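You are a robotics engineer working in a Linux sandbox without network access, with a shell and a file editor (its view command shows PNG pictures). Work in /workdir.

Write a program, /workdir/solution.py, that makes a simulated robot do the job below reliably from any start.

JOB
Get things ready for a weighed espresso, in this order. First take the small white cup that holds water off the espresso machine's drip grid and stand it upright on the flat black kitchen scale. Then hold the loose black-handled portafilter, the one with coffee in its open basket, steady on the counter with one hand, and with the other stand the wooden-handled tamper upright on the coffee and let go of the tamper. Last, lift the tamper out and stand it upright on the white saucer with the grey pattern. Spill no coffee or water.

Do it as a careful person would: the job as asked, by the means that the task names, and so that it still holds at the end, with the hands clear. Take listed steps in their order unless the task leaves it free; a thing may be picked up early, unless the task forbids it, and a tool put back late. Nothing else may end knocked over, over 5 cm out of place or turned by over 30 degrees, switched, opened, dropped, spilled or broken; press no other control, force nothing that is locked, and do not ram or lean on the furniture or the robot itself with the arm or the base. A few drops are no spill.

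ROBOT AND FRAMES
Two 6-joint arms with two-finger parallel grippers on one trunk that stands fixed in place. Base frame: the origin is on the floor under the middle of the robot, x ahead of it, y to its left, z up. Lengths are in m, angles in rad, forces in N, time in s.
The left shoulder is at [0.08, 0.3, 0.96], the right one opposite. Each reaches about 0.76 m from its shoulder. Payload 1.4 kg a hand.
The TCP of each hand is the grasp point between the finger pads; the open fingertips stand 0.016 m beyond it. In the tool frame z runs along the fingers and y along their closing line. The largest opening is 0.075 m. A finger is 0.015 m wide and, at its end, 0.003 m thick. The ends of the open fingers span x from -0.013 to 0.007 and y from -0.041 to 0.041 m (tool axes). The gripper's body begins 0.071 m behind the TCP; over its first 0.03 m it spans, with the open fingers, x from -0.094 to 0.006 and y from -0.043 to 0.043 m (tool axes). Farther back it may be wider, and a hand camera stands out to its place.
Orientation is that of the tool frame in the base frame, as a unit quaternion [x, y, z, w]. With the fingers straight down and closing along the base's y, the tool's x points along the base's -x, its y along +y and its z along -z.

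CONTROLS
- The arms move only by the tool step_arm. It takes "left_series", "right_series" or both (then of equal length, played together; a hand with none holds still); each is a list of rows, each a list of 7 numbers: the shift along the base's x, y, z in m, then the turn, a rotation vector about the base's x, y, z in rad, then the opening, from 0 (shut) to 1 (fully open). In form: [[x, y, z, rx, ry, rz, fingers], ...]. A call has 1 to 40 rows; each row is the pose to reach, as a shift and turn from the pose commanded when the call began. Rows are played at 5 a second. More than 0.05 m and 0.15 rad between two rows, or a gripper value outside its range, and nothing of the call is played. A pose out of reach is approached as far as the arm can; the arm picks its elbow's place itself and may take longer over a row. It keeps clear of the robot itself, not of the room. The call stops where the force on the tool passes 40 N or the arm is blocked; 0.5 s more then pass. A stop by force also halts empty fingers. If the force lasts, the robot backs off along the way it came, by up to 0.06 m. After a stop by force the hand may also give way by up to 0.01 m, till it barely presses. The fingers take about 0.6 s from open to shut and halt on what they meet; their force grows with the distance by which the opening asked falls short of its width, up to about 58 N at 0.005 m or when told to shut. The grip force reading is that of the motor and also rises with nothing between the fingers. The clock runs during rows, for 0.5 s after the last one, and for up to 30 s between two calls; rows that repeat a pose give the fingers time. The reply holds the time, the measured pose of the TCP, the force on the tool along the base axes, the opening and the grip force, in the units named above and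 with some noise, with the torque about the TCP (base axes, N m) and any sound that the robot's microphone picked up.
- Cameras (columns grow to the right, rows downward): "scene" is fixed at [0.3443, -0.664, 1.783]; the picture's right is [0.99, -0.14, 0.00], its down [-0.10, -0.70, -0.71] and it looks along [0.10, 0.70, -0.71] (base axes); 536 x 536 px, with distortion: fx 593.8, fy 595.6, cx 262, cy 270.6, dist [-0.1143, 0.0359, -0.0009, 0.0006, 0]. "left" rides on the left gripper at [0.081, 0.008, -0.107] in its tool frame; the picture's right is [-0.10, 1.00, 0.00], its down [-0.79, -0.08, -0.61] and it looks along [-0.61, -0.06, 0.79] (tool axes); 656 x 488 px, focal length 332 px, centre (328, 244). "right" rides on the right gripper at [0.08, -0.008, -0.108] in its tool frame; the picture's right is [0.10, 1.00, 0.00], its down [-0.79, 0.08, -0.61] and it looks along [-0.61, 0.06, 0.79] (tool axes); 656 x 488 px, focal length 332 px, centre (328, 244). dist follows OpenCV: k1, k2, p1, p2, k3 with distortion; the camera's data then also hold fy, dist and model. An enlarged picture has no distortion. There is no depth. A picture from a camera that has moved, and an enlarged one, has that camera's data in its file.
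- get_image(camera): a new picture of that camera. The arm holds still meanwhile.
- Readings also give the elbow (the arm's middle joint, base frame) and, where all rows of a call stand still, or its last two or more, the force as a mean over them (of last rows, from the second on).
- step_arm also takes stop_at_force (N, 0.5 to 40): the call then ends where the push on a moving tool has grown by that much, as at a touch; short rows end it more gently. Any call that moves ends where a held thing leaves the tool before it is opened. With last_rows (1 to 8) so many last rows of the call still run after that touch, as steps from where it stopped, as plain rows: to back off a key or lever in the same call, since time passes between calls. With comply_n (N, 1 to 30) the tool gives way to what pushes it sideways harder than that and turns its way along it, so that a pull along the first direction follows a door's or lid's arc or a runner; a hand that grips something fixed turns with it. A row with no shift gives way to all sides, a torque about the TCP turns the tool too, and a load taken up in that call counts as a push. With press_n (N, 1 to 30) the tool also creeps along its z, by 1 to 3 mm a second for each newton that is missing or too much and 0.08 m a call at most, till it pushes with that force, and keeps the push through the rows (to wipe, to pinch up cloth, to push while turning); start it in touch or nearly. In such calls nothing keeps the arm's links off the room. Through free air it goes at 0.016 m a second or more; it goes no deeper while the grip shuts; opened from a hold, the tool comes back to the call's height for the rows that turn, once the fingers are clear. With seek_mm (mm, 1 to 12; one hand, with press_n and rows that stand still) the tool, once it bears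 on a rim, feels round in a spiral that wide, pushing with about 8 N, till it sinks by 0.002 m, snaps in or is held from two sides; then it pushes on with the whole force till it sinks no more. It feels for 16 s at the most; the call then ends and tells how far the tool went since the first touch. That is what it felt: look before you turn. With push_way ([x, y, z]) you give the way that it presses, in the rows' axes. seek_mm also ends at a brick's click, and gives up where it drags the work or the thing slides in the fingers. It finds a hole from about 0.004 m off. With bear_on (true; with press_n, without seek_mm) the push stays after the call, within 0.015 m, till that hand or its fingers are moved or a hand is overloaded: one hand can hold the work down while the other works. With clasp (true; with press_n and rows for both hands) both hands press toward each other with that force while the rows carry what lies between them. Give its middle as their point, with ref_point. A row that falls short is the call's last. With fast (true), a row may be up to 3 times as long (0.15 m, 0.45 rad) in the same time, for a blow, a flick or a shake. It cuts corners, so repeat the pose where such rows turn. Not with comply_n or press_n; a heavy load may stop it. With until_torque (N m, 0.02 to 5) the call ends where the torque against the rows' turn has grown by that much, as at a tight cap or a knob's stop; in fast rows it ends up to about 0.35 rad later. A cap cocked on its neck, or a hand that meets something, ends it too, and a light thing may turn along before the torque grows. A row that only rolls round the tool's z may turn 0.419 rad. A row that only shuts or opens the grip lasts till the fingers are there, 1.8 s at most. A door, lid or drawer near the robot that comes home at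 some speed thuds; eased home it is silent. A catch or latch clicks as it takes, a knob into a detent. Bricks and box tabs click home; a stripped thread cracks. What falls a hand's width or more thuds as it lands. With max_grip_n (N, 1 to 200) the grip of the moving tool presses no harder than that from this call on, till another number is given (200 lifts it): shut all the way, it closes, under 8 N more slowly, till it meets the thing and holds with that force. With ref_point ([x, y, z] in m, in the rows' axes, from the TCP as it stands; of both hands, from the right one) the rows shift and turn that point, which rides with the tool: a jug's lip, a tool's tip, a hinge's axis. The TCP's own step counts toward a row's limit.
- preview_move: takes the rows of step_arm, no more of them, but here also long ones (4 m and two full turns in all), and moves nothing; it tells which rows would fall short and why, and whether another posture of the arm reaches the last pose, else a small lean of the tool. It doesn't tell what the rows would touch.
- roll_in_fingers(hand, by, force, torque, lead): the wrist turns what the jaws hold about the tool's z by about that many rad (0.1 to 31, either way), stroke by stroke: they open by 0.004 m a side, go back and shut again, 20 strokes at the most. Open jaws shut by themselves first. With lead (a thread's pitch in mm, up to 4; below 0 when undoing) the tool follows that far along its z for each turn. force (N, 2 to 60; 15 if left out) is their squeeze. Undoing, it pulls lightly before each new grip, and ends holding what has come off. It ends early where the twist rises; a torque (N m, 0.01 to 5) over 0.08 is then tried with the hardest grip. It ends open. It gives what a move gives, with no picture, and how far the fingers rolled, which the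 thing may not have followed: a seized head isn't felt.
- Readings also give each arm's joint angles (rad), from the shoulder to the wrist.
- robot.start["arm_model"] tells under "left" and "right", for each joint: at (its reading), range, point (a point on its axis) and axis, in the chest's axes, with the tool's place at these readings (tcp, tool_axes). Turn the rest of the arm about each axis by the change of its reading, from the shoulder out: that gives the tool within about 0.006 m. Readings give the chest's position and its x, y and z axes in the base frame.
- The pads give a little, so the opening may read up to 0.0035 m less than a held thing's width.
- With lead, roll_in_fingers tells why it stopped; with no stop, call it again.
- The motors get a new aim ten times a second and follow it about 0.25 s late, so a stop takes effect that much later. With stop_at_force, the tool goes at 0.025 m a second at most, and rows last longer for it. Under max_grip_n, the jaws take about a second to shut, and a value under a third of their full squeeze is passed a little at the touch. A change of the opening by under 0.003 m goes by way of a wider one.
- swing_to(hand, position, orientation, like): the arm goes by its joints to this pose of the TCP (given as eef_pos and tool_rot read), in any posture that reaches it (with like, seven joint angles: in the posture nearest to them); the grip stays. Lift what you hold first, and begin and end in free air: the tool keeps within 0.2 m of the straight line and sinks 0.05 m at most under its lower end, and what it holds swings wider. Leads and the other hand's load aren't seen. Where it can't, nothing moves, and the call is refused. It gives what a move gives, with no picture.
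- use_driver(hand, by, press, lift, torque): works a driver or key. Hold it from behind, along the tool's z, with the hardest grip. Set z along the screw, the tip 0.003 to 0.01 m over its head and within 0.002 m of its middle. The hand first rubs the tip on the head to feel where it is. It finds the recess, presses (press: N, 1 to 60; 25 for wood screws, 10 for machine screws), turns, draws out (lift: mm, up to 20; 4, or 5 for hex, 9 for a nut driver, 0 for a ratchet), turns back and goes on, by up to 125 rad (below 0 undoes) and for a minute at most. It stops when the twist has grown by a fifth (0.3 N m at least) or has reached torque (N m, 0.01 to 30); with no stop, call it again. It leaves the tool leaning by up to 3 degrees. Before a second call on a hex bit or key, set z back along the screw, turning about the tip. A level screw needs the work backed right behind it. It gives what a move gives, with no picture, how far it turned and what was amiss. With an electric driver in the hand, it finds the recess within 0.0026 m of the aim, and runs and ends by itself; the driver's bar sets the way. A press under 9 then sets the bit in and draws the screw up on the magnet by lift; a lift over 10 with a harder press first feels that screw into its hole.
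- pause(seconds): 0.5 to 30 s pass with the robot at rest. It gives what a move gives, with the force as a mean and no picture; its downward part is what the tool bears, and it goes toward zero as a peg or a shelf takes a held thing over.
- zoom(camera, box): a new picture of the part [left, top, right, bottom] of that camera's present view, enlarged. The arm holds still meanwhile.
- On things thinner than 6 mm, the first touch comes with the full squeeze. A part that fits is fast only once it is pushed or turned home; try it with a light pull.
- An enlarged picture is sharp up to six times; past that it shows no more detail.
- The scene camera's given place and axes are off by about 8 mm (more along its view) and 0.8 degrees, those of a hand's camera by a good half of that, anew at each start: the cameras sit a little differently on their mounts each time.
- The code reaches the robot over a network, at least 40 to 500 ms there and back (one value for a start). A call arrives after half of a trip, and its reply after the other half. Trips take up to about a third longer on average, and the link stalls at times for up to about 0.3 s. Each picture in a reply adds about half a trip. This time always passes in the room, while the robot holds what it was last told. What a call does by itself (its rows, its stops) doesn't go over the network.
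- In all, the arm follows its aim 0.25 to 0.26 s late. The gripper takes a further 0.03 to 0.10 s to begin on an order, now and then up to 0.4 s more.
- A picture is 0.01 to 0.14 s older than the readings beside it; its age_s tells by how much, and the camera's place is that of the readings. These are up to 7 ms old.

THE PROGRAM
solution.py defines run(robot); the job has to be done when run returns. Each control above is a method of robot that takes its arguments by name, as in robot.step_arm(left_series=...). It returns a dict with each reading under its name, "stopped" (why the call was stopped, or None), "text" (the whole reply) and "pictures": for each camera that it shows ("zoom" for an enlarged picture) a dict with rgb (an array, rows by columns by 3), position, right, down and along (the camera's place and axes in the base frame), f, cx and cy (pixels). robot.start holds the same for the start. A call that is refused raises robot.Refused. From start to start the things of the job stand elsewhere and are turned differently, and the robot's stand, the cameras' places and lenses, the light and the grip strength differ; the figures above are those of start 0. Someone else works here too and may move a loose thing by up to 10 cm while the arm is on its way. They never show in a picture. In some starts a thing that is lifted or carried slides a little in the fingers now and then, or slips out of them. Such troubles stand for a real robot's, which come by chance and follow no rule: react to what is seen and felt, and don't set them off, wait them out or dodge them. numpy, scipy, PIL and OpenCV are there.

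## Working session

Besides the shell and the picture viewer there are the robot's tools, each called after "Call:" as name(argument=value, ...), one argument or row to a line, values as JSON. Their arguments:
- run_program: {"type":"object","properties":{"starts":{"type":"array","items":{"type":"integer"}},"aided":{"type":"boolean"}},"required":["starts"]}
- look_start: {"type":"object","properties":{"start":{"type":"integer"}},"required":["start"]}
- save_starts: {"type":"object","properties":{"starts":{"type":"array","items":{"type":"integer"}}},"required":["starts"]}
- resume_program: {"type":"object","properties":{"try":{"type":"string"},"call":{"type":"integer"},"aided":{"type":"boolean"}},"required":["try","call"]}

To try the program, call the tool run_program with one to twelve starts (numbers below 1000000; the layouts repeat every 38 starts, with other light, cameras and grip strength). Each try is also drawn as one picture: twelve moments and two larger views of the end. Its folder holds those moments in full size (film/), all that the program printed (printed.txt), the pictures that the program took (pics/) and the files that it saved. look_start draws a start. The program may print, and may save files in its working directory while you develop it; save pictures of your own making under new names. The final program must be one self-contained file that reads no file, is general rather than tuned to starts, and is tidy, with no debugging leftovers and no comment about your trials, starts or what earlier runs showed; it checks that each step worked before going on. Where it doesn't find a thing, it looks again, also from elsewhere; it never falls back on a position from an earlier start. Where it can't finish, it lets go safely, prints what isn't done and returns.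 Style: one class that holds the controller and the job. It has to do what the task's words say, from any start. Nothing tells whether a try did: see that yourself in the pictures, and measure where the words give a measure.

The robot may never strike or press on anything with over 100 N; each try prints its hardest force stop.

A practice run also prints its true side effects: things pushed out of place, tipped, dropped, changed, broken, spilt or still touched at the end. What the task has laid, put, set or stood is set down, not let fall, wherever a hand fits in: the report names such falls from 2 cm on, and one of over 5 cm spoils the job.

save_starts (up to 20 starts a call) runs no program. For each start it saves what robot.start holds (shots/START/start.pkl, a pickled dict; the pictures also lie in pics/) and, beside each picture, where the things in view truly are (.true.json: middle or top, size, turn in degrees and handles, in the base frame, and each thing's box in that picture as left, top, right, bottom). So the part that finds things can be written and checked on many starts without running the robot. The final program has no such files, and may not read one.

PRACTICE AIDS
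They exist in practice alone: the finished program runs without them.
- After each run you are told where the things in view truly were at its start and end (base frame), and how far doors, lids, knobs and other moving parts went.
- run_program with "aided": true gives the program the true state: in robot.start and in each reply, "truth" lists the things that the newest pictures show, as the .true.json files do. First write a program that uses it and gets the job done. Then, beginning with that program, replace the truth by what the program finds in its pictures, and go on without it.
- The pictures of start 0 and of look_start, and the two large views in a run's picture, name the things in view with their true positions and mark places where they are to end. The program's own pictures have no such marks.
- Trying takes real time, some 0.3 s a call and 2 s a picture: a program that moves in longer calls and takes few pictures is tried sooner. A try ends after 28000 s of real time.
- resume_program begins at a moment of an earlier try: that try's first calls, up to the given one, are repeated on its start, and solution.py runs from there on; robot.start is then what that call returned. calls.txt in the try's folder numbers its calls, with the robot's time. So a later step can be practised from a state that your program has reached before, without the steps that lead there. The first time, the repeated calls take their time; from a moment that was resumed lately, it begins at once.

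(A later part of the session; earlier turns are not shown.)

```bash
cd /workdir/dev && cat job.py
```

```text
from core import *
from contextlib import suppress
from itertools import product

PITCHES, SWINGS = np.arange(-10, 76, 2.5) * DEG, np.arange(-75, 76, 15) * DEG
LOOKOUTS = (0, 60), (0, 30), (.45, 35), (.45, 60), (-.4, 60), (-.3, 35)
ENOUGH, AMPLE = .012, .025
SEATS = {'scale': vec(.018, 0, .018), 'saucer': vec(0, 0, .005), 'portafilter': vec(0, 0, -.018)}


def handle_grips():
    """Poses of the tool on the portafilter's handle, in its frame, and what speaks against each."""
    far, slant, lean, flip = grid((.075, .09, .105, .12), np.arange(-40, 41, 20) * DEG, np.arange(40, 141, 10) * DEG, (1, -1))
    along = unit(vec(1, 0, -.227))
    y = turn(slant[:, None] * along) @ Y
    z = along * np.cos(lean)[:, None] + np.cross(y, along) * np.sin(lean)[:, None]
    rots = np.stack([np.cross(y, z) * flip[:, None], y * flip[:, None], z], -1)
    return vec(far, 0, -.0152 - .227 * far) - rots @ THINGS['portafilter'].seat, rots, .007 * abs(slant)


def leaning(merit):
    """The merit of each pitch where the cup may be set down with the hand pitched up to two steps more."""
    return np.max([np.roll(merit, -steps, -1) - .003 * steps for steps in range(3)], 0)


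def jointly(a, b):
    """The merit of two moves with one grip: mostly that of the worse one."""
    return np.minimum(a, b) + .1 * (a + b)


class Job(Core):

    # Planning

    def room(self, hand, places, rots, shifts, **options):
        """The least clearance over some shifts of each pose, as far as it matters."""
        gaps = np.full(places[..., 0].size, AMPLE)
        for shift in shifts:
            keep = gaps > -.01
            gaps[keep] = np.minimum(gaps[keep], self.clearance(hand, (places + shift).reshape(-1, 3)[keep], rots.reshape(-1, 3, 3)[keep], **options))
        return gaps.reshape(places.shape[:-1])

    def way_up(self, name, rots):
        back, up = THINGS[name].lift
        return up * Z - back * heading(bearing(rots[..., 2]))

    def grips(self, hand, name, feet, skip=(), more=()):
        """For a turned thing standing at each of some places: the tool's poses and their merit by place, yaw and pitch."""
        model = THINGS[name]
        rots = aim(bearing(feet - vec(.06, .3 * SIDE[hand], 0))[..., None, None] + SWINGS[:, None], PITCHES)
        places = feet[..., None, None, :] + model.grip * Z - rots @ model.seat
        held, self.held[hand] = self.held[hand], None
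        gaps = self.room(hand, places, rots, [0, -.05 * rots[..., 2], self.way_up(name, rots)], skip=[name, *skip], more=more, width=OPENING, alone=True)
        self.held[hand] = held
        return places, rots, gaps - .001 * abs(SWINGS)[:, None] - .002 * abs(PITCHES - .9)

    def grips_now(self, hand, name):
        """The same for the place where the thing stands, with the other hand if that is holding something."""
        place, rot = self.pose(name)
        places, rots, merits = self.grips(hand, name, place, more=self.spheres(OTHER[hand]) if self.opening[OTHER[hand]] < 1 else ())
        if name == 'cup':
            ear = np.arccos(heading(bearing(rots[..., 2])) @ rot[:, 0]) / DEG
            merits = np.minimum(merits, np.interp(ear, (50, 100, 130, 155), (AMPLE, ENOUGH + .003, .003, AMPLE)))
        return places, rots, merits

    def spheres(self, hand):
        return [(centre, None, None, radius + .012) for centre, radius in zip(*self.body(hand))]

    def free_spots(self, name):
        """Places on the counter and on the front of the drip grid where a turned thing can stand with room round it."""
        machine = self.pose('machine')[0]
        spots = vec(*grid(machine[0] + np.arange(-.425, -.2, .035), np.arange(-.7, .7, .05)), COUNTER)
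        spots = spots[np.min([distance(solid, spots + .012 * Z) for solid in self.solids([name])], 0) > .06]
        if name == 'cup':
            spots = np.r_[spots, machine + vec(-.057, np.arange(.14, .23, .02), .1)]
        return spots

    def plan_leg(self, name, ends, more=()):
        """The next carry toward a goal: the hand, the merit of each pitch at the carry's end, and that end or None for the goal.

        ends gives for each hand the merit of each pitch at the goal; more is what will stand in the way of the last carry."""
        here = self.pose(name)[0]
        starts = {hand: self.grips_now(hand, name)[2].max(0) for hand in SIDE if self.opening[hand] == 1}
        options = [(np.minimum(self.grips(hand, name, here, more=more)[2].max(0), ends[hand]), hand, None) for hand in ends if hand in starts]
        if max([np.minimum(end, starts[hand]).max() for end, hand, _ in options], default=0) < ENOUGH:
            spots = self.free_spots(name)
            onward = np.max([np.minimum(self.grips(hand, name, spots, more=more)[2], ends[hand]).max((1, 2)) for hand in ends], 0)
            for spot, rest in zip(spots[onward > 0], onward[onward > 0]):
                for hand in starts:
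                    if starts[hand].max() > -.01:
                        options.append((np.minimum(self.grips(hand, name, spot)[2].max(0), rest), hand, spot))

        def worth(end, hand, spot):
            return jointly(starts[hand], end).max() - (0 if spot is None else .006 + .02 * norm(spot - here))

        best = max(options, key=lambda option: worth(*option), default=None)
        if not best or np.minimum(starts[best[1]], best[0]).max() < -.008:
            raise Trouble(f'no hand can take the {name} where it has to go')
        self.log('plan', name, *best[1:], '%.4f' % np.minimum(starts[best[1]], best[0]).max(), 'pitch %d' % (PITCHES[jointly(starts[best[1]], best[0]).argmax()] / DEG))
        return best[1], best[0], best[2]

    def handle_room(self, hand, place, rot, skip=(), more=()):
        """The tool's poses on the handle of the portafilter at a pose, and their merit."""
        places, rots, flaws = handle_grips()
        places, rots = place + places @ rot.T, rot @ rots
        more = [*posed(THINGS['portafilter'].solids[:1], place, rot), *more]
        return places, rots, self.room(hand, places, rots, [0, -.05 * rots[..., 2]], skip=['portafilter', *skip], more=more, width=OPENING, alone=True) - flaws

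    def plan_hold(self, place, rot):
        """The best way to hold the portafilter at a pose and bring the tamper in with the other hand."""
        plans, own = [SimpleNamespace(merit=-1)], posed(THINGS['portafilter'].solids, place, rot)
        for hand, other in OTHER.items():
            places, rots, merits = self.handle_room(hand, place, rot, ['tamper'], [rod(place, place + .12 * Z, .03)])
            if merits.max() < 0:
                continue
            tables = [self.grips(other, 'tamper', foot, ['portafilter'], own) for foot in (place + SEATS['portafilter'], self.pose('tamper')[0])]
            bodies = [balls(other, inverse(other, tcp[merit > 0], axes[merit > 0])[0], OPENING) for tcp, axes, merit in tables]
            for i in np.argsort(-merits)[:20]:
                centres, radii = balls(hand, inverse(hand, places[i], rots[i])[0], .04)
                tamp, pick = [np.minimum(merit, merits[i]) for _, _, merit in tables]
                for merit, (_, _, alone), (theirs, sizes) in zip((tamp, pick), tables, bodies):
                    gaps = (norm(theirs[:, :, None] - centres) - radii - sizes[:, None]).min((1, 2), initial=1)
                    merit[alone > 0] = np.minimum(merit[alone > 0], gaps - .012)
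                tamp[:, PITCHES < .6] = -1
                plans.append(SimpleNamespace(merit=max(np.minimum(tamp.max(0), pick.max(0)).max(), tamp.max() - .009), hand=hand, grip=i,
                                             ends={other: tamp.max(0)}, body=[(c, None, None, r + .012) for c, r in zip(centres, radii)]))
        return max(plans, key=lambda plan: plan.merit)

    def plan_shift(self, poses):
        """For each of some poses of the portafilter: the merit of the best carry there, its hand and its grip."""
        place, rot = self.pose('portafilter')
        grips, axes, flaws = handle_grips()
        shifts = [(-1, None, None)] * len(poses)
        for hand in SIDE:
            first = self.handle_room(hand, place, rot)[2] - .1 * (grips[:, 0] - .075)
            for k, pose in enumerate(poses if first.max() > 0 else []):
                merit = np.minimum(first, self.handle_room(hand, *pose)[2])
                shifts[k] = max(shifts[k], (merit.max(), hand, merit.argmax()), key=lambda shift: shift[0])
        return shifts

    def plan_turn(self):
        """A pose of the portafilter at which both hands have room, with the hand and the grip that bring it there."""
        place, rot = self.pose('portafilter')
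        x, y, yaw = grid(np.arange(.38, .53, .035), np.arange(-.2, .21, .04), np.array([-150, -120, -90, -65, 65, 90, 120, 150, 180]) * DEG)
        places, rots = vec(x, y, place[2]), turn(yaw[:, None] * Z)
        points = places[:, None] + skin(THINGS['portafilter'].solids) @ np.swapaxes(rots, 1, 2)
        free = np.min([distance(solid, points).min(1) for solid in self.solids(['portafilter'])], 0) > .025
        free &= points[..., 0].min(1) > self.pose('machine')[0][0] + COUNTER_FRONT + .015
        costs = .02 * norm(places - place) + .002 * norm(rotvec(rots @ rot.T))
        order = [k for k in np.argsort(costs) if free[k]]
        best, tried = (-1,), 0
        for k in order:
            if tried > 25 or best[0] > AMPLE - .004 - costs[k]:
                break
            merit, hand, grip = self.plan_shift([(places[k], rots[k])])[0]
            if merit > 0 and merit - costs[k] > best[0]:
                hold = self.plan_hold(places[k], rots[k]).merit
                tried += hold > 0
                if hold > 0 and min(merit + .004, hold) - costs[k] > best[0]:
                    best = min(merit + .004, hold) - costs[k], hand, grip, places[k], rots[k], merit, hold
        if best[0] == -1:
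            raise Trouble('there is no place for the portafilter where both hands have room')
        self.log('turn', best[1], 'grip', best[2], 'to', best[3], '%d' % (bearing(best[4][:, 0]) / DEG), 'shift %.3f hold %.3f' % best[5:], tried)
        return best[1:5]

    # Looking round

    def see(self, camera, *names):
        view = self.view(camera)
        return [self.look(view, name) for name in names]

    def confirm(self, name, *cameras):
        """Makes sure of a thing's place with the first camera that shows it; if none does, searches round about."""
        views = []
        for camera in cameras:
            views.append(self.view(camera))
            if self.look(views[-1], name):
                return
        if not any(self.look(view, name, True) for view in views):
            raise Trouble(f'the {name} is not to be seen')

    def survey(self):
        """Finds every thing, looking from further places while one is missing."""
        missing = list(THINGS)
        for yaw, pitch in LOOKOUTS:
            for hand in SIDE:
                self.park(hand, -yaw * SIDE[hand], pitch * DEG)
            views = [self.view(camera) for camera in CAMERAS]
            for wide in False, True:
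                for view, name in product(views, THINGS):
                    if name not in self.belief:
                        seen = (name == 'machine' or 'machine' in self.belief) and (wide or (name == 'cup') == (view.camera in SIDE)) and self.find(view, name)
                    else:
                        seen = (name in missing or not wide and name != 'machine') and self.look(view, name, wide)
                    if seen and name in missing:
                        missing.remove(name)
            if not missing:
                return
        raise Trouble(f'the {missing[0]} is not to be found')

    # Taking hold and letting go

    def stand_off(self, hand, place, rot):
        """A pose short of the given one from which the hand's camera sees what lies there."""
        places = place - np.outer((.1, .08, .08, .06, .05), rot[:, 2]) + np.outer((.03, .03, 0, .02, 0), Z)
        gaps = self.clearance(hand, places, np.broadcast_to(rot, (5, 3, 3)))
        return places[np.minimum(gaps, ENOUGH).argmax()], rot

    def take(self, hand, name, options):
        """Closes in on a thing, looking as it goes, and grips it. options() gives the tool's poses at the thing and their merit."""
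        model, grip = THINGS[name], None
        for looks in range(5):
            places, rots, merits = options()
            grip = grip if looks and merits[grip] > merits.max() - .003 else np.unravel_index(merits.argmax(), merits.shape)
            self.log('take', name, hand, grip, '%.4f' % merits[grip])
            if merits[grip] < -.01 or looks == 4:
                raise Trouble(f'the {hand} hand has no room to take the {name}')
            goal = self.stand_off(hand, places[grip], rots[grip])
            if looks and stride(self.pose(hand), goal) < .045:
                break
            self.travel(hand, *goal)
            self.confirm(name, hand, 'scene')
        if name == 'cup':
            self.see(hand, 'machine')
        for back in .06, .03, 0, 0, 0:
            before = self.pose(name)[0]
            self.move(hand, places[grip] - back * rots[grip][:, 2], rots[grip], within=.002 + back / 20)
            found = self.see(hand, name)[0]
            if not found and back > .05 or norm(self.pose(name)[0] - before) > .025:
                raise Trouble(f'the {name} is not where it was')
            places, rots, _ = options()
            miss = (places[grip] - self.pose(hand)[0]) @ rots[grip]
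            self.log('miss', miss * 1e3)
            if not back and (not found or (abs(miss) < (.004, .002, .004)).all()):
                break
        self.fingers(hand, 0, model.force)
        self.doubt(name, .002, .002, .001, .02, .02, .05)
        self.show('taken')
        if not self.gripping(hand, name):
            raise Trouble(f'the {hand} hand missed the {name}')

    def gripping(self, hand, name):
        return THINGS[name].width[0] < self.width(hand) < THINGS[name].width[1]

    def lift(self, hand, name):
        self.held[hand], self.origin = name, self.pose(name)
        place, rot = self.pose(hand)
        self.move(hand, place + self.way_up(name, rot), pace=.005, within=.004)
        self.mind(hand)
        self.show('lifted')

    def mind(self, hand, *marks):
        """Checks that a hand still has its load, and how it sits there now."""
        if not self.gripping(hand, self.held[hand]):
            raise Trouble(f'the {self.held[hand]} has slipped')
        return self.see(hand, self.held[hand], *marks)

    def pick(self, hand, name, end):
        def options():
            places, rots, merits = self.grips_now(hand, name)
            return places, rots, jointly(merits, end)
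        self.take(hand, name, options)
        self.lift(hand, name)

    def touch_down(self, hand, height):
        """Lowers the load by about a height, till what is under it takes it over."""
        for _ in range(4):
            way, before = np.clip(height, 0, .03) + .006, self.reading(hand)[0][2]
            if self.send(hand, [[0, 0, -z, 0, 0, 0, self.opening[hand]] for z in np.linspace(0, way, int(way / .002) + 1)], stop_at_force=9):
                break
            gone = before - self.reading(hand)[0][2]
            height -= gone
            self.show('down %.4f of %.4f' % (gone, way))
            if gone < way - .003 and height < .004:
                self.send(hand, [[0, 0, way - gone - .003, 0, 0, 0, self.opening[hand]]])
                break
        self.show('down')

    def let_go(self, hand, height=None):
        """Opens a hand, whose load then stands at that height, and draws it back."""
        name, self.held[hand] = self.held[hand], None
        self.fingers(hand, OPENING)
        if name:
            self.put(name, np.r_[self.pose(name)[0][:2], height], self.pose(name)[1], .006)
        tcp, rot = self.pose(hand)
        self.move(hand, tcp - .055 * rot[:, 2], within=.006)
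        if name:
            self.confirm(name, hand, 'scene')
        self.show('stood')

    # Carrying

    def carrying(self, hand, place, yaw, lean=0):
        """The tool's pose that brings the thing it holds to a place, level, with its closing line at that yaw."""
        (tcp, rot), (foot, axes) = self.pose(hand), self.pose(self.held[hand])
        change = turn(np.cross(axes[:, 2], Z))
        change = turn(lean * heading(yaw)) @ turn((yaw - bearing(change @ rot[:, 1])) * Z) @ change
        return place + change @ (tcp - foot), change @ rot

    def carry(self, hand, goal):
        """Carries a load to the pose goal(), stopping now and then to see how it sits."""
        for _ in range(8):
            chain, rest = self.way(hand, goal()), .2
            for k, (a, b) in enumerate(zip(chain, chain[1:])):
                if stride(a, b) > rest + .03:
                    chain = chain[:k + 1] + [*zip(*between(a, b, [max(rest, 0) / stride(a, b)]))]
                    break
                rest -= stride(a, b)
            self.follow(hand, chain, .014)
            self.mind(hand)
            if stride(self.pose(hand), goal()) < .025:
                return
        raise Trouble(f'the {self.held[hand]} does not get there')

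    def set_ways(self, hand, targets):
        """For each of some places: the merit of standing the held thing there, and the yaw and lean that this takes."""
        name = self.held[hand]
        pitch = abs(PITCHES + np.arcsin(self.pose(hand)[1][:, 2] @ self.pose(name)[1][:, 2])).argmin()
        _, rots, merits = self.grips(hand, name, targets, more=self.spheres(OTHER[hand]) if self.opening[OTHER[hand]] < 1 else ())
        merits = merits[..., pitch:pitch + (4 if name == 'cup' else 1)]
        merits = merits - .003 * np.arange(merits.shape[-1])
        best = [np.unravel_index(merit.argmax(), merit.shape) for merit in merits]
        return merits.max((1, 2)), [(bearing(rot[swing, 0, :, 1]), PITCHES[steps] - PITCHES[0]) for rot, (swing, steps) in zip(rots, best)]

    def bring(self, hand, target, height, support=None):
        """Carries a turned thing to above target(), looking at its support on the way. Gives the yaw and lean at which it goes down."""
        for _ in range(3):
            planned = target()
            (merit,), (way,) = self.set_ways(hand, planned[None])
            self.log('bring', np.array(way) / DEG, '%.4f' % merit)
            if merit < -.008:
                break
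            if support:
                self.carry(hand, lambda: self.stand_off(hand, *self.carrying(hand, planned + height / 2 * Z, *way)))
                self.confirm(support, hand, 'scene', OTHER[hand])
            if norm(target() - planned) < .025:
                self.carry(hand, lambda: self.carrying(hand, target() + height * Z, *way))
                return way
        raise Trouble(f'the {hand} hand has no room to set the {self.held[hand]} down')

    def lower(self, hand, target, way, *marks):
        """Sets the load down at target() and lets go."""
        for _ in range(3):
            self.move(hand, *self.carrying(hand, target() + .009 * Z, *way), pace=.005, within=.0025)
            self.mind(hand, *marks)
            miss = self.pose(self.held[hand])[0] - target()
            if norm(miss[:2]) < .004:
                break
        self.touch_down(hand, miss[2])
        self.let_go(hand, target()[2])

    def stand(self, hand, spot):
        self.lower(hand, lambda: spot, self.bring(hand, lambda: spot, .02))

    def on(self, support):
        place, rot = self.pose(support)
        return place + rot @ SEATS[support]

    def relocate(self, name, support):
        """Stands a turned thing on its support, by way of other places where one grip doesn't serve."""
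        for _ in range(4):
            if norm(self.pose(name)[0] - self.on(support)) < (.02 if name == 'cup' else .012):
                return
            ends = {hand: self.grips(hand, name, self.on(support))[2].max(0) for hand in SIDE}
            hand, end, spot = self.plan_leg(name, {hand: leaning(merit) for hand, merit in ends.items()} if name == 'cup' else ends)
            if self.opening[OTHER[hand]] == 1:
                self.park(OTHER[hand])
            self.pick(hand, name, end)
            if self.opening[OTHER[hand]] < 1:
                self.let_go(OTHER[hand])
                self.park(OTHER[hand])
            if spot is None:
                self.lower(hand, lambda: self.on(support), self.bring(hand, lambda: self.on(support), .025, support), support)
            else:
                self.stand(hand, spot)
        raise Trouble(f'the {name} does not stand on the {support}')

    # The portafilter

    def grasp_handle(self, hand, grip):
        def options():
            places, rots, merits = self.handle_room(hand, *self.pose('portafilter'))
            if norm(self.pose('portafilter')[0] - planned) > .03:
                raise Trouble('the portafilter is not where it was')
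            return places[[grip]], rots[[grip]], merits[[grip]]
        planned = self.pose('portafilter')[0]
        self.park(OTHER[hand])
        self.take(hand, 'portafilter', options)

    def lay(self, hand, place, rot):
        """Carries the portafilter to a pose, as level as it lay, and sets it down."""
        def goal(height):
            (tcp, axes), (middle, frame) = self.pose(hand), self.pose('portafilter')
            change = turn((bearing(rot[:, 0]) - bearing(self.origin[1][:, 0])) * Z) @ self.origin[1] @ frame.T
            return place + height * Z + change @ (tcp - middle), change @ axes
        self.carry(hand, lambda: goal(.02))
        self.move(hand, *goal(.008), pace=.005)
        self.mind(hand)
        self.touch_down(hand, self.pose('portafilter')[0][2] - place[2])
        self.let_go(hand, place[2])

    def shift(self, hand, grip, place, rot):
        self.grasp_handle(hand, grip)
        self.home = self.home or self.pose('portafilter')
        self.lift(hand, 'portafilter')
        self.lay(hand, place, rot)

    def tamp(self):
        plan = self.plan_hold(*self.pose('portafilter'))
        self.log('hold %.3f' % plan.merit)
        if plan.merit < .007:
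            self.shift(*self.plan_turn())
            plan = self.plan_hold(*self.pose('portafilter'))
        if plan.merit < 0:
            raise Trouble('both hands have no room at the portafilter')
        self.log('hold %.3f' % plan.merit, plan.hand, plan.grip)
        for _ in range(3):
            hand, end, spot = self.plan_leg('tamper', plan.ends, plan.body)
            if spot is None:
                break
            self.park(OTHER[hand])
            self.pick(hand, 'tamper', end)
            self.stand(hand, spot)
        else:
            raise Trouble('the tamper stands in the way')
        self.grasp_handle(plan.hand, plan.grip)
        self.pick(hand, 'tamper', end)
        self.insert(hand, self.bring(hand, lambda: self.on('portafilter'), .035, 'portafilter'))
        self.let_go(hand, self.on('portafilter')[2])

    def insert(self, hand, way):
        def miss():
            self.mind(hand, 'portafilter')
            return (self.pose('tamper')[0] - self.pose('portafilter')[0]) @ self.pose('portafilter')[1]

        for height in .012, .006, .005, .005, .005, .005:
            m = miss()
            self.show('over %s' % (m * 1e3))
            if m[2] < .008 and norm(m[:2]) < .0008:
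                break
            self.move(hand, *self.carrying(hand, self.pose('portafilter')[0] + height * Z, *way), pace=.004, within=.001)
        for depth in -.001, -.006, -.012:
            self.move(hand, *self.carrying(hand, self.pose('portafilter')[0] + depth * Z, *way), pace=.002, within=.004)
            m = miss()
            self.show('in %s' % (m * 1e3))
        self.touch_down(hand, m[2] + .018)

    def put_back(self):
        if not self.home or norm(self.pose('portafilter')[0] - self.home[0]) < .03 and self.pose('portafilter')[1][:, 0] @ self.home[1][:, 0] > .96:
            return
        nudges = [(0, 0, 0), *product((-.015, .015), (-.015, .015), (-.15, .15))]
        poses = [(self.home[0] + (x, y, 0), turn(yaw * Z) @ self.home[1]) for x, y, yaw in nudges]
        shifts = self.plan_shift(poses)
        k = np.argmax([merit + .006 * (k == 0) for k, (merit, _, _) in enumerate(shifts)])
        self.log('back', k, shifts[k])
        if shifts[k][0] < -.005:
            raise Trouble('no hand can put the portafilter back')
        self.shift(*shifts[k][1:], *poses[k])

    # The job

    def surface(self, name):
        """The height at which a thing comes to stand where it is."""
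        place = self.pose(name)[0]
        for support, height in ('machine', .1), ('scale', .018), ('saucer', .005), ('portafilter', -.018):
            if support != name and distance(posed(THINGS[support].solids, *self.pose(support))[0], np.r_[place[:2], COUNTER + .01]) < 0:
                return self.pose(support)[0][2] + height
        return COUNTER + THINGS[name].height * (name == 'portafilter')

    def put_down(self, hand):
        """Sets a load down at a good place near by."""
        name = self.held[hand]
        if name == 'portafilter':
            return self.lay(hand, *self.origin)
        spots = self.free_spots(name)
        merits = np.minimum(self.set_ways(hand, spots)[0], ENOUGH) - .03 * norm(spots - self.pose(name)[0])
        self.stand(hand, spots[merits.argmax()])

    def free_hands(self):
        for hand in sorted(SIDE, key=lambda hand: not self.held[hand]):
            if self.held[hand] and self.gripping(hand, self.held[hand]):
                with suppress(Trouble):
                    self.put_down(hand)
            name = self.held[hand]
            for _ in range(12):
                if name and self.gripping(hand, name):
                    height = self.pose(name)[0][2] - self.surface(name)
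                    self.touch_down(hand, height)
                    break
            tcp, rot = self.pose(hand)
            if self.opening[hand] < 1 or self.clearance(hand, tcp[None], rot[None])[0] < .005:
                with suppress(Trouble):
                    self.let_go(hand, name and self.surface(name))

    def work(self):
        self.home = None
        steps = [('standing the cup on the scale', lambda: self.relocate('cup', 'scale')),
                 ('standing the tamper on the coffee', self.tamp),
                 ('standing the tamper on the saucer', lambda: self.relocate('tamper', 'saucer')),
                 ('putting the portafilter back', self.put_back)]
        failures, lost = 0, True
        while steps and failures < 4:
            try:
                if lost:
                    self.free_hands()
                    self.survey()
                steps[0][1]()
                steps, failures, lost = steps[1:], 0, False
            except (Trouble, self.robot.Refused) as trouble:
                print(f'Trouble with {steps[0][0]}: {trouble}.')
                self.log('TROUBLE', trouble)
                failures, lost = failures + 1, True
        self.free_hands()
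        for hand in SIDE:
            with suppress(Trouble):
                self.park(hand)
        for what, _ in steps:
            print(f'Not done: {what}.')
```

```bash
cd /workdir/dev && cat see.py && cat things.py
```

```text
from geo import *
from types import SimpleNamespace
import cv2

DARK, WOOD, WHITE = range(3)
BLURS = 7, 3, 1


def bar(tone, *knots):
    """Edge probes (place, axis, radius, tone) on both sides of a tube through knots (x, y, z, radius in mm)."""
    knots, rows = np.array(knots) / 1000, []
    for a, b in zip(knots, knots[1:]):
        count = int(np.clip(norm(b[:3] - a[:3]) / .006, 1, 12))
        for t in (np.arange(count) + .5) / count:
            at = a + (b - a) * t
            rows += [[*at[:3], *(way * unit(b[:3] - a[:3])), at[3], tone] for way in (1, -1)]
    return np.array(rows)


def hoop(tone, centre, radius, half=(0, 0), count=24):
    """Edge probes round a level circle or rounded rectangle (mm)."""
    half = vec(*half, 0)
    far = heading(np.arange(count) * 2 * np.pi / count) * (half + radius) * 1.42
    core = np.clip(far, -half, half)
    out = unit(far - core)
    return np.c_[(centre + core + out * radius) / 1000, np.cross(Z, out), np.zeros(count), np.full(count, tone)]


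def probe_edges(probes, eye):
    out = unit(np.cross(probes[:, 3:6], eye - probes[:, :3]))
    return probes[:, :3] + out * probes[:, 6:7], out


def turned(profile, creases=(), origin=(0, 0, 0), lean=(0, 0, 0)):
    """A turned body: its profile (radius and height in mm), the knots that show as creases, and its axis."""
    section = cv2.fillPoly(np.zeros((700, 320), np.uint8), [np.rint(np.array(profile) * 4 + (0, 300)).astype(np.int32)], 1)
    return SimpleNamespace(knots=np.array(profile) / 1000, creases=creases, section=section, origin=vec(*origin) / 1000, axes=turn(lean))


def inside(body, points):
    points = (points - body.origin) @ body.axes * 4000
    return body.section[np.clip(points[..., 2] + 300.5, 0, 699).astype(int), np.minimum(norm(points[..., :2]) + .5, 319).astype(int)]


def turned_edges(body, eye, step):
    """Points on the outline and the creases of a turned body, and their outward directions."""
    eye, sides = (eye - body.origin) @ body.axes, np.diff(body.knots, axis=0)
    normals = unit(sides[:, ::-1] * (1, -1))

    def ring(radius, z, angle):
        return vec(radius * np.cos(angle + bearing(eye)), radius * np.sin(angle + bearing(eye)), z)

    points, outs = [], []
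    for i, (knot, side, normal) in enumerate(zip(body.knots, sides, normals)):
        graze = (normal @ knot - normal[1] * eye[2]) / (normal[0] * norm(eye[:2]) + 1e-12)
        if abs(graze) < 1 and normal[0] > 0:
            count = round(norm(side) / step)
            along = knot + side * ((np.arange(count) + .5) / count)[:, None]
            for angle in np.arccos(graze), -np.arccos(graze):
                points.append(ring(*along.T, angle))
                outs.append(np.tile(ring(*normal, angle), (count, 1)))
        if i and knot[0]:
            angle = np.linspace(0, 2 * np.pi, int(2 * np.pi * knot[0] / step), endpoint=False)
            at, before, after = ring(*knot, angle), ring(*normals[i - 1], angle), ring(*normal, angle)
            to_eye = unit(eye - at)
            lit = (before * to_eye).sum(1), (after * to_eye).sum(1)
            keep = (lit[0] * lit[1] < 0) & (normals[i - 1] @ side < 0) | (np.minimum(*lit) > .15) & (i in body.creases)
            points.append(at[keep])
            outs.append(unit(np.cross(ring(1, 0, angle + np.pi / 2), to_eye))[keep])
    return body.origin + np.concatenate(points) @ body.axes.T, np.concatenate(outs) @ body.axes.T


def outline(model, eye, step):
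    """The edges of a thing that an eye sees, in the thing's frame."""
    parts = [probe_edges(model.lines, eye)] + [turned_edges(body, eye, step) for body in model.bodies]
    points, outs = map(np.concatenate, zip(*parts))
    rays = points[:, None] + unit(eye - points)[:, None] * np.r_[.002:.07:.0015, .07:.2:.004][:, None]
    seen = np.ones(len(points), bool)
    for body in model.bodies:
        seen &= ~(inside(body, rays + outs[:, None] * 5e-4).any(1) & inside(body, rays - outs[:, None] * 5e-4).any(1))
    return points[seen], outs[seen]


def project(view, points):
    d = (points - view.eye) @ view.axes.T
    xy = d[..., :2] / np.maximum(d[..., 2:], 1e-3)
    if view.dist.any():
        r2 = np.minimum((xy * xy).sum(-1, keepdims=True), 1.5)
        k1, k2, p1, p2, k3 = view.dist
        xy = xy * (1 + r2 * (k1 + r2 * (k2 + r2 * k3)) + 2 * (xy @ (p2, p1))[..., None]) + r2 * (p2, p1)
    return xy * view.focus + view.centre


def sample(image, pixels):
    flat = pixels.reshape(-1, 2).astype(np.float32)
    rows = np.resize(flat, (len(flat) // 1024 + 1, 1024, 2))
    values = cv2.remap(image, rows, None, cv2.INTER_LINEAR, borderMode=cv2.BORDER_CONSTANT)
    return values.reshape(-1, *image.shape[2:])[:len(flat)].reshape(*pixels.shape[:-1], *image.shape[2:])


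def make_view(picture):
    image = cv2.GaussianBlur(picture['rgb'].astype(np.float32), (0, 0), .7)
    log = np.log(image + 8)
    light, warm = log.mean(2), log[..., 0] - log[..., 2]
    free = np.pad(np.ones((light.shape[0] - 6, light.shape[1] - 6), np.float32), 3)
    return SimpleNamespace(eye=np.array(picture['position'], float), image=image, free=free, maps=[], rgb=picture['rgb'],
                           axes=np.array([picture[k] for k in ('right', 'down', 'along')], float),
                           focus=vec(picture['f'], picture.get('fy', picture['f'])),
                           centre=vec(picture['cx'], picture['cy']) - .5, dist=np.array(picture.get('dist', [0.] * 5)),
                           tones=[-light * .7, warm * 2, light * .7 - warm * 2])


def contrast(view, probes, places, gap):
    """How well the colours on both sides of a thing's edges agree with it, at each place (x, y, z, yaw)."""
    rot = np.swapaxes(turn(places[:, 3:] * Z), 1, 2)
    points = places[:, None, :3] + probes[:, :3] @ rot
    out = unit(np.cross(probes[:, 3:6] @ rot, view.eye - points))
    radius = probes[:, 6:7]
    inner = project(view, points + out * np.where(radius > 0, np.maximum(radius - gap, 0), -gap))
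    outer = project(view, points + out * (radius + gap))
    total = 0
    for tone, image in enumerate(view.tones):
        mine = probes[:, 7] == tone
        if mine.any():
            a, b = inner[:, mine], outer[:, mine]
            seen = sample(view.free, a) * sample(view.free, b) > .99
            total = total + (seen * np.clip((sample(image, a) - sample(image, b)) / .4, -1, 1)).sum(1)
    return total / len(probes)


def search(view, probes, centre, span, gap, rng, keep=3):
    """The likeliest few places (x, y, z, yaw) of a thing within span of centre."""
    grain = vec(gap, gap, gap, gap / norm(probes[:, :2]).max())
    count = int(np.clip(np.prod(np.maximum(span[:3] / gap * 2, 1)), 1500, 16000))
    places = centre + rng.uniform(-1, 1, (count, 4)) * span
    places[0] = centre
    for parents, children, scatter in (80, 50, 1.5), (30, 50, .8), (12, 60, .4), (keep, 0, 0):
        scores = np.concatenate([contrast(view, probes, part, gap) for part in np.array_split(places, len(places) // 2000 + 1)])
        order = np.argsort(-scores)[:2500]
        places, scores, best = places[order], scores[order], []
        while len(places) and len(best) < parents:
            best.append((places[0], scores[0]))
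            far = norm(places[:, :3] - places[0, :3]) > gap * (1.5 if children else 6)
            places, scores = places[far], scores[far]
        if not children:
            return best
        places = np.array([place for place, _ in best])[:, None] + rng.normal(0, scatter, (len(best), children, 4)) * grain * (np.arange(children) > 0)[:, None]
        places[:, children // 2:, 3] = centre[3] + rng.uniform(-1, 1, (len(best), children - children // 2)) * span[3]
        places = np.clip(places.reshape(-1, 4), centre - span, centre + span)


def edge_strength(slope):
    """One figure for a step in colour; a change of hue counts more than one of brightness."""
    return np.sqrt(slope.mean(-1) ** 2 + 4 * slope.var(-1))


def edge_maps(view):
    """For three widths of blur and eight directions: how clearly an edge runs near each pixel."""
    if not view.maps:
        image = cv2.GaussianBlur(view.image, (0, 0), .8)
        dx, dy = (cv2.Sobel(image, -1, *way) / (48 + .4 * image.mean(2, keepdims=True)) for way in ((1, 0), (0, 1)))
        xx, yy, both = edge_strength(dx) ** 2, edge_strength(dy) ** 2, edge_strength(dx + dy) ** 2
        maps = [((c * c * xx + s * s * yy + c * s * (both - xx - yy)) / (xx + yy + 1e-9)) ** 4 * (1 - .04 / (xx + yy + .04))
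                for c, s, _ in heading(np.arange(8) * np.pi / 8).astype(np.float32)]
        for blur in BLURS:
            disc = cv2.getStructuringElement(cv2.MORPH_ELLIPSE, (2 * blur + 1,) * 2)
            wide = [cv2.GaussianBlur(cv2.dilate(layer, disc), (0, 0), blur / 2) for layer in maps]
            view.maps.append(np.where(view.free > 0, [layer - .4 * cv2.blur(layer, (41, 41)) for layer in wide], np.float32(.25)))
    return view.maps


def linearise(view, points, outs, centre):
    """The pixels of edge points, their normals, their weights, and how a small shift and turn moves them along those."""
    pixels = project(view, points)
    across = unit(project(view, points + 1e-4 * outs) - pixels)
    ways = [*np.eye(3), *(np.cross(axis, points - centre) for axis in np.eye(3))]
    slopes = np.stack([((project(view, points + 1e-5 * way) - pixels) * across).sum(1) / 1e-5 for way in ways], 1)
    weights = (abs(across @ across.T) > .92).sum(1) ** -.5
    return pixels, across, weights / weights.sum(), slopes


def align(view, points, outs, centre, cov, rng, keep=3):
    """The best few shifts and turns about a centre, as likely as cov tells, that lay edge points on the picture's edges."""
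    some = rng.permutation(len(points))[:120]
    points = points[some]
    _, across, weights, slopes = linearise(view, points, outs[some], centre)
    kinds, stiffness = np.rint(bearing(across) * 8 / np.pi).astype(int) % 8, np.linalg.inv(cov)
    trials = rng.multivariate_normal(np.zeros(6), cov, 3000) * rng.uniform(.3, 1.6, (3000, 1))
    for maps, blur, parents in zip(edge_maps(view), BLURS, (40, 16, keep)):
        near = np.linalg.inv(stiffness + slopes.T * weights @ slopes * 6 / blur ** 2)
        for last in False, True:
            pixels = project(view, points + trials[:, None, :3] + np.cross(trials[:, None, 3:], points - centre))
            u, v = np.moveaxis(np.clip(pixels + .5, 0, np.array(maps.shape[:0:-1]) - 1).astype(int), -1, 0)
            order = np.argsort(.004 * (trials @ stiffness * trials).sum(1) - maps[kinds, v, u] @ weights)
            trials, best = trials[order[:600]], []
            while len(trials) and len(best) < parents:
                best.append(trials[0])
                trials = trials[((trials - trials[0]) @ slopes.T) ** 2 @ weights > max(blur, 2) ** 2 / 2]
            trials = (np.array(best)[:, None] + rng.multivariate_normal(np.zeros(6), near, (len(best), 30)) * (np.arange(30) > 0)[:, None]).reshape(-1, 6)
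    return best


def fit(view, edges, place, rot, spread):
    """Lays a model exactly on the edges near it. edges(place, rot) gives its points, their outward directions and the share in sight."""
    moved = np.zeros(6)
    for _ in range(3):
        points, outs, share = edges(place, rot)
        if len(points) < 15:
            return None
        pixels, across, weights, slopes = linearise(view, points, outs, place)
        line = pixels[:, None] + np.arange(-5, 6)[:, None] * across[:, None]
        colour = sum(sample(view.image, line + k * across[:, None, ::-1] * (1, -1)) for k in (-2.4, -1.2, 0, 1.2, 2.4)) / 5
        strength = edge_strength((colour[:, :-2] - colour[:, 2:]) / (12 + .1 * colour[:, 1:-1].mean(-1, keepdims=True)))
        peaks = (strength[:, 1:-1] >= strength[:, :-2]) & (strength[:, 1:-1] > strength[:, 2:])
        rows, at = np.arange(len(points)), (np.sqrt(strength[:, 1:-1]) * peaks * np.exp(-np.arange(-3, 4) ** 2 / 12)).argmax(1)
        a, b, c = (strength[rows, at + k] for k in range(3))
        offsets = at - 3 + np.clip(.5 * (a - c) / np.minimum(a - 2 * b + c, -1e-6), -.5, .5)
        trust, step = peaks[rows, at] * b ** 2 / (b ** 2 + .06), np.zeros(6)
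        slack = .7 + .00025 * view.focus[0] / norm(points - view.eye)
        for _ in range(5):
            weighed = slopes.T * trust / (slack ** 2 + (offsets - slopes @ step) ** 2) / 5
            step = np.linalg.solve(weighed @ slopes + np.diag(spread ** -2.), weighed @ offsets - moved / spread ** 2)
        moved, place, rot = moved + step, place + step[:3], turn(step[3:]) @ rot
    good = (trust > .3) & (abs(offsets - slopes @ step) < slack)
    return SimpleNamespace(place=place, rot=rot, quality=good @ weights, share=share,
                           cov=np.linalg.inv(weighed @ slopes + np.diag(vec(.1, .1, .1, 1, 1, 1) ** -2)),
                           dbg=(pixels + across * (slopes @ step)[:, None], good, offsets - slopes @ step, points, across))
from see import *

COUNTER, COUNTER_FRONT = .905, -.47
NONE = np.zeros((0, 8))


def post(tone, *knots):
    return bar(tone, *[(0, 0, z, r) for r, z in knots])


def thing(**facts):
    """A model: solids to keep clear of, probes for its colours, bodies and lines for its edges, and how it is gripped."""
    return SimpleNamespace(**{'height': 0, 'bodies': (), 'lines': NONE, 'gap': .005, 'swing': 0, 'twist': .04, 'share': .45, 'credit': 0,
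                              'haunt': (-.3, -.05, .18, .5), 'rest': (.001, .005, .005), **facts})


CUP = [(0, 0), (14, 0), (14.9, 4), (18.8, 8), (24.2, 15), (27.4, 24), (30, 35), (31.3, 51), (30.5, 52.9), (28.3, 52.3), (27, 30), (15, 8), (0, 6)]
EAR = bar(WHITE, *[(x, 0, z, 4.4) for x, z in [(30, 19.3), (34, 20.7), (38, 22.8), (41, 25.2), (43.5, 28.3), (45.5, 31.5), (46.8, 35),
                                               (47.4, 39.5), (46, 43.4), (43, 45.7), (38.5, 46.2), (33.5, 45)]])
TAMPER = [(0, 0), (28.5, 0), (28.5, 5.5), (12.5, 17), (12, 20), (10.3, 30), (11.2, 40), (12.5, 48.3), (14.9, 55.5), (18.9, 62),
          (20.8, 67), (20.9, 72), (20.3, 77), (17.1, 81.6), (12.7, 83.8), (8, 85.4), (0, 86)]
BASKET = [(0, -32.5), (23.8, -31.5), (29.6, -25.4), (33.8, -18.2), (33.8, -3.5), (35, -1.2), (33.7, 0), (31.4, 0), (28.9, -.5), (28.9, -18), (0, -18)]
HANDLE = [(0, -62.4), (10, -62.4), (13.3, 21.6), (15.7, 24.2), (15.6, 55.2), (12.5, 59.2), (0, 60.2)]
HEAD = [(0, -60), (43, -60), (43, 15), (53, 15), (53, 65), (51, 67), (0, 67)]
LEVER = [(0, -28.5), (6.2, -28.5), (10, 20), (7, 24), (0, 25)]
SAUCER = hoop(WHITE, (0, 0, 15.5), 59.5, count=120)
SCALE = hoop(DARK, (0, 0, 16), 20, (90, 65), 120)
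TRAY = bar(DARK, *[(-83, y, 101, 0) for y in range(-120, 541, 110)])[1::2]

# The machine's frame: on the counter under the group head that holds the locked portafilter.
MACHINE = [block((-.085, -.23, 0), (.12, .545, .095)), block((.09, -.23, 0), (.5, .545, .45)),
           rod((0, 0, .235), (-.171, .03, .197), .016), rod((-.036, -.19, .282), (-.053, -.195, .125), .006), rod((0, .165, .195), (.02, .165, .35), .01),
           rod((0, 0, .17), (0, 0, .25), .04), rod((0, 0, .245), (0, 0, .405), .055), rod((0, .322, .245), (0, .322, .405), .055),
           rod((0, 0, .405), (-.092, .049, .415), .012), rod((0, .322, .405), (-.092, .371, .415), .012)]
ROOM = [(c, a, h + (.008 * (r == 0), .008 * (r == 0), .008 * (r > 0)), r + .008 * (r > 0)) for c, a, h, r in MACHINE] + [
    block((-.195, -.01, 0), (-.05, .13, .018)), block((-.185, -.01, 0), (-.08, .07, .034)),
    block((-.235, -.9, 0), (.3, -.45, .115)), block((-.48, .62, 0), (.1, 1, .04))]
THINGS = {
    'machine': thing(solids=MACHINE, lines=TRAY, gap=.008, swing=.06, twist=.02, share=.1, credit=.15, haunt=(.8, -.15, .12, .7), rest=(.002, .003, .003),
                     bodies=[turned(HANDLE, (), (-110.8, 19.5, 210.5), 102.8 * DEG * heading(260 * DEG))]
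                     + [turned(HEAD, (3,), (0, y, 325)) for y in (0, 322)]
                     + [turned(LEVER, (), (-68.9, y + 36.6, 412), 85 * DEG * heading(242 * DEG)) for y in (0, 322)],
                     probes=np.concatenate([bar(DARK, (-52, 9, 224, 10), (-165, 29, 198, 15)), TRAY[::3]]
                                           + [bar(WOOD, (-45, y + 24, 410, 6.5), (-88, y + 47, 414, 10)) for y in (0, 322)]
                                           + [hoop(DARK, (0, y, 366), 56, count=12) for y in (0, 322)])),
    'scale': thing(solids=[block((-.11, -.085, 0), (.11, .085, .018))], lines=SCALE, probes=SCALE, gap=.01, swing=.5, haunt=(-.3, .1, .15, .45)),
    'saucer': thing(solids=[rod((0, 0, 0), (0, 0, .016), .06)], lines=SAUCER, probes=SAUCER[::3]),
    'tamper': thing(solids=[rod((0, 0, 0), (0, 0, .012), .0285), rod((0, 0, 0), (0, 0, .086), .021)], bodies=[turned(TAMPER, (2,))],
                    probes=np.r_[post(WOOD, (11, 22), (11.5, 44), (20, 66), (20.5, 79)), hoop(WOOD, (0, 0, 75), 20, count=8)],
                    grip=.07, seat=vec(-.004, 0, -.002), width=(.033, .046), force=200, lift=(0, .035)),
    'portafilter': thing(solids=[rod((0, 0, -.068), (0, 0, 0), .04), rod((.04, 0, -.024), (.178, 0, -.055), .016)],
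                         bodies=[turned(BASKET, (8,)), turned(HANDLE, (), (117, 0, -41.8), 102.8 * DEG * Y)],
                         probes=np.r_[hoop(DARK, (0, 0, 0), 28), bar(DARK, (60, 0, -28.6, 10.6), (170, 0, -53.8, 15.6))],
                         height=.068, credit=.12, swing=np.pi, rest=(.003, .01, .04), seat=vec(-.002, 0, .003), width=(.015, .032), force=200, lift=(0, .02)),
    'cup': thing(solids=[rod((0, 0, 0), (0, 0, .053), .032), rod((.042, 0, .02), (.042, 0, .052), .01)], bodies=[turned(CUP)], lines=EAR,
                 probes=np.r_[EAR, post(WHITE, (26, 20), (30, 35), (31, 51)), hoop(WHITE, (0, 0, 52), 31, count=12)],
                 height=.1, haunt=(-.01, .2, .06, .33), gap=.004, swing=np.pi, twist=.25, grip=.032, seat=vec(-.001, 0, .002), width=(.05, .066), force=30, lift=(.015, .018)),
}
```

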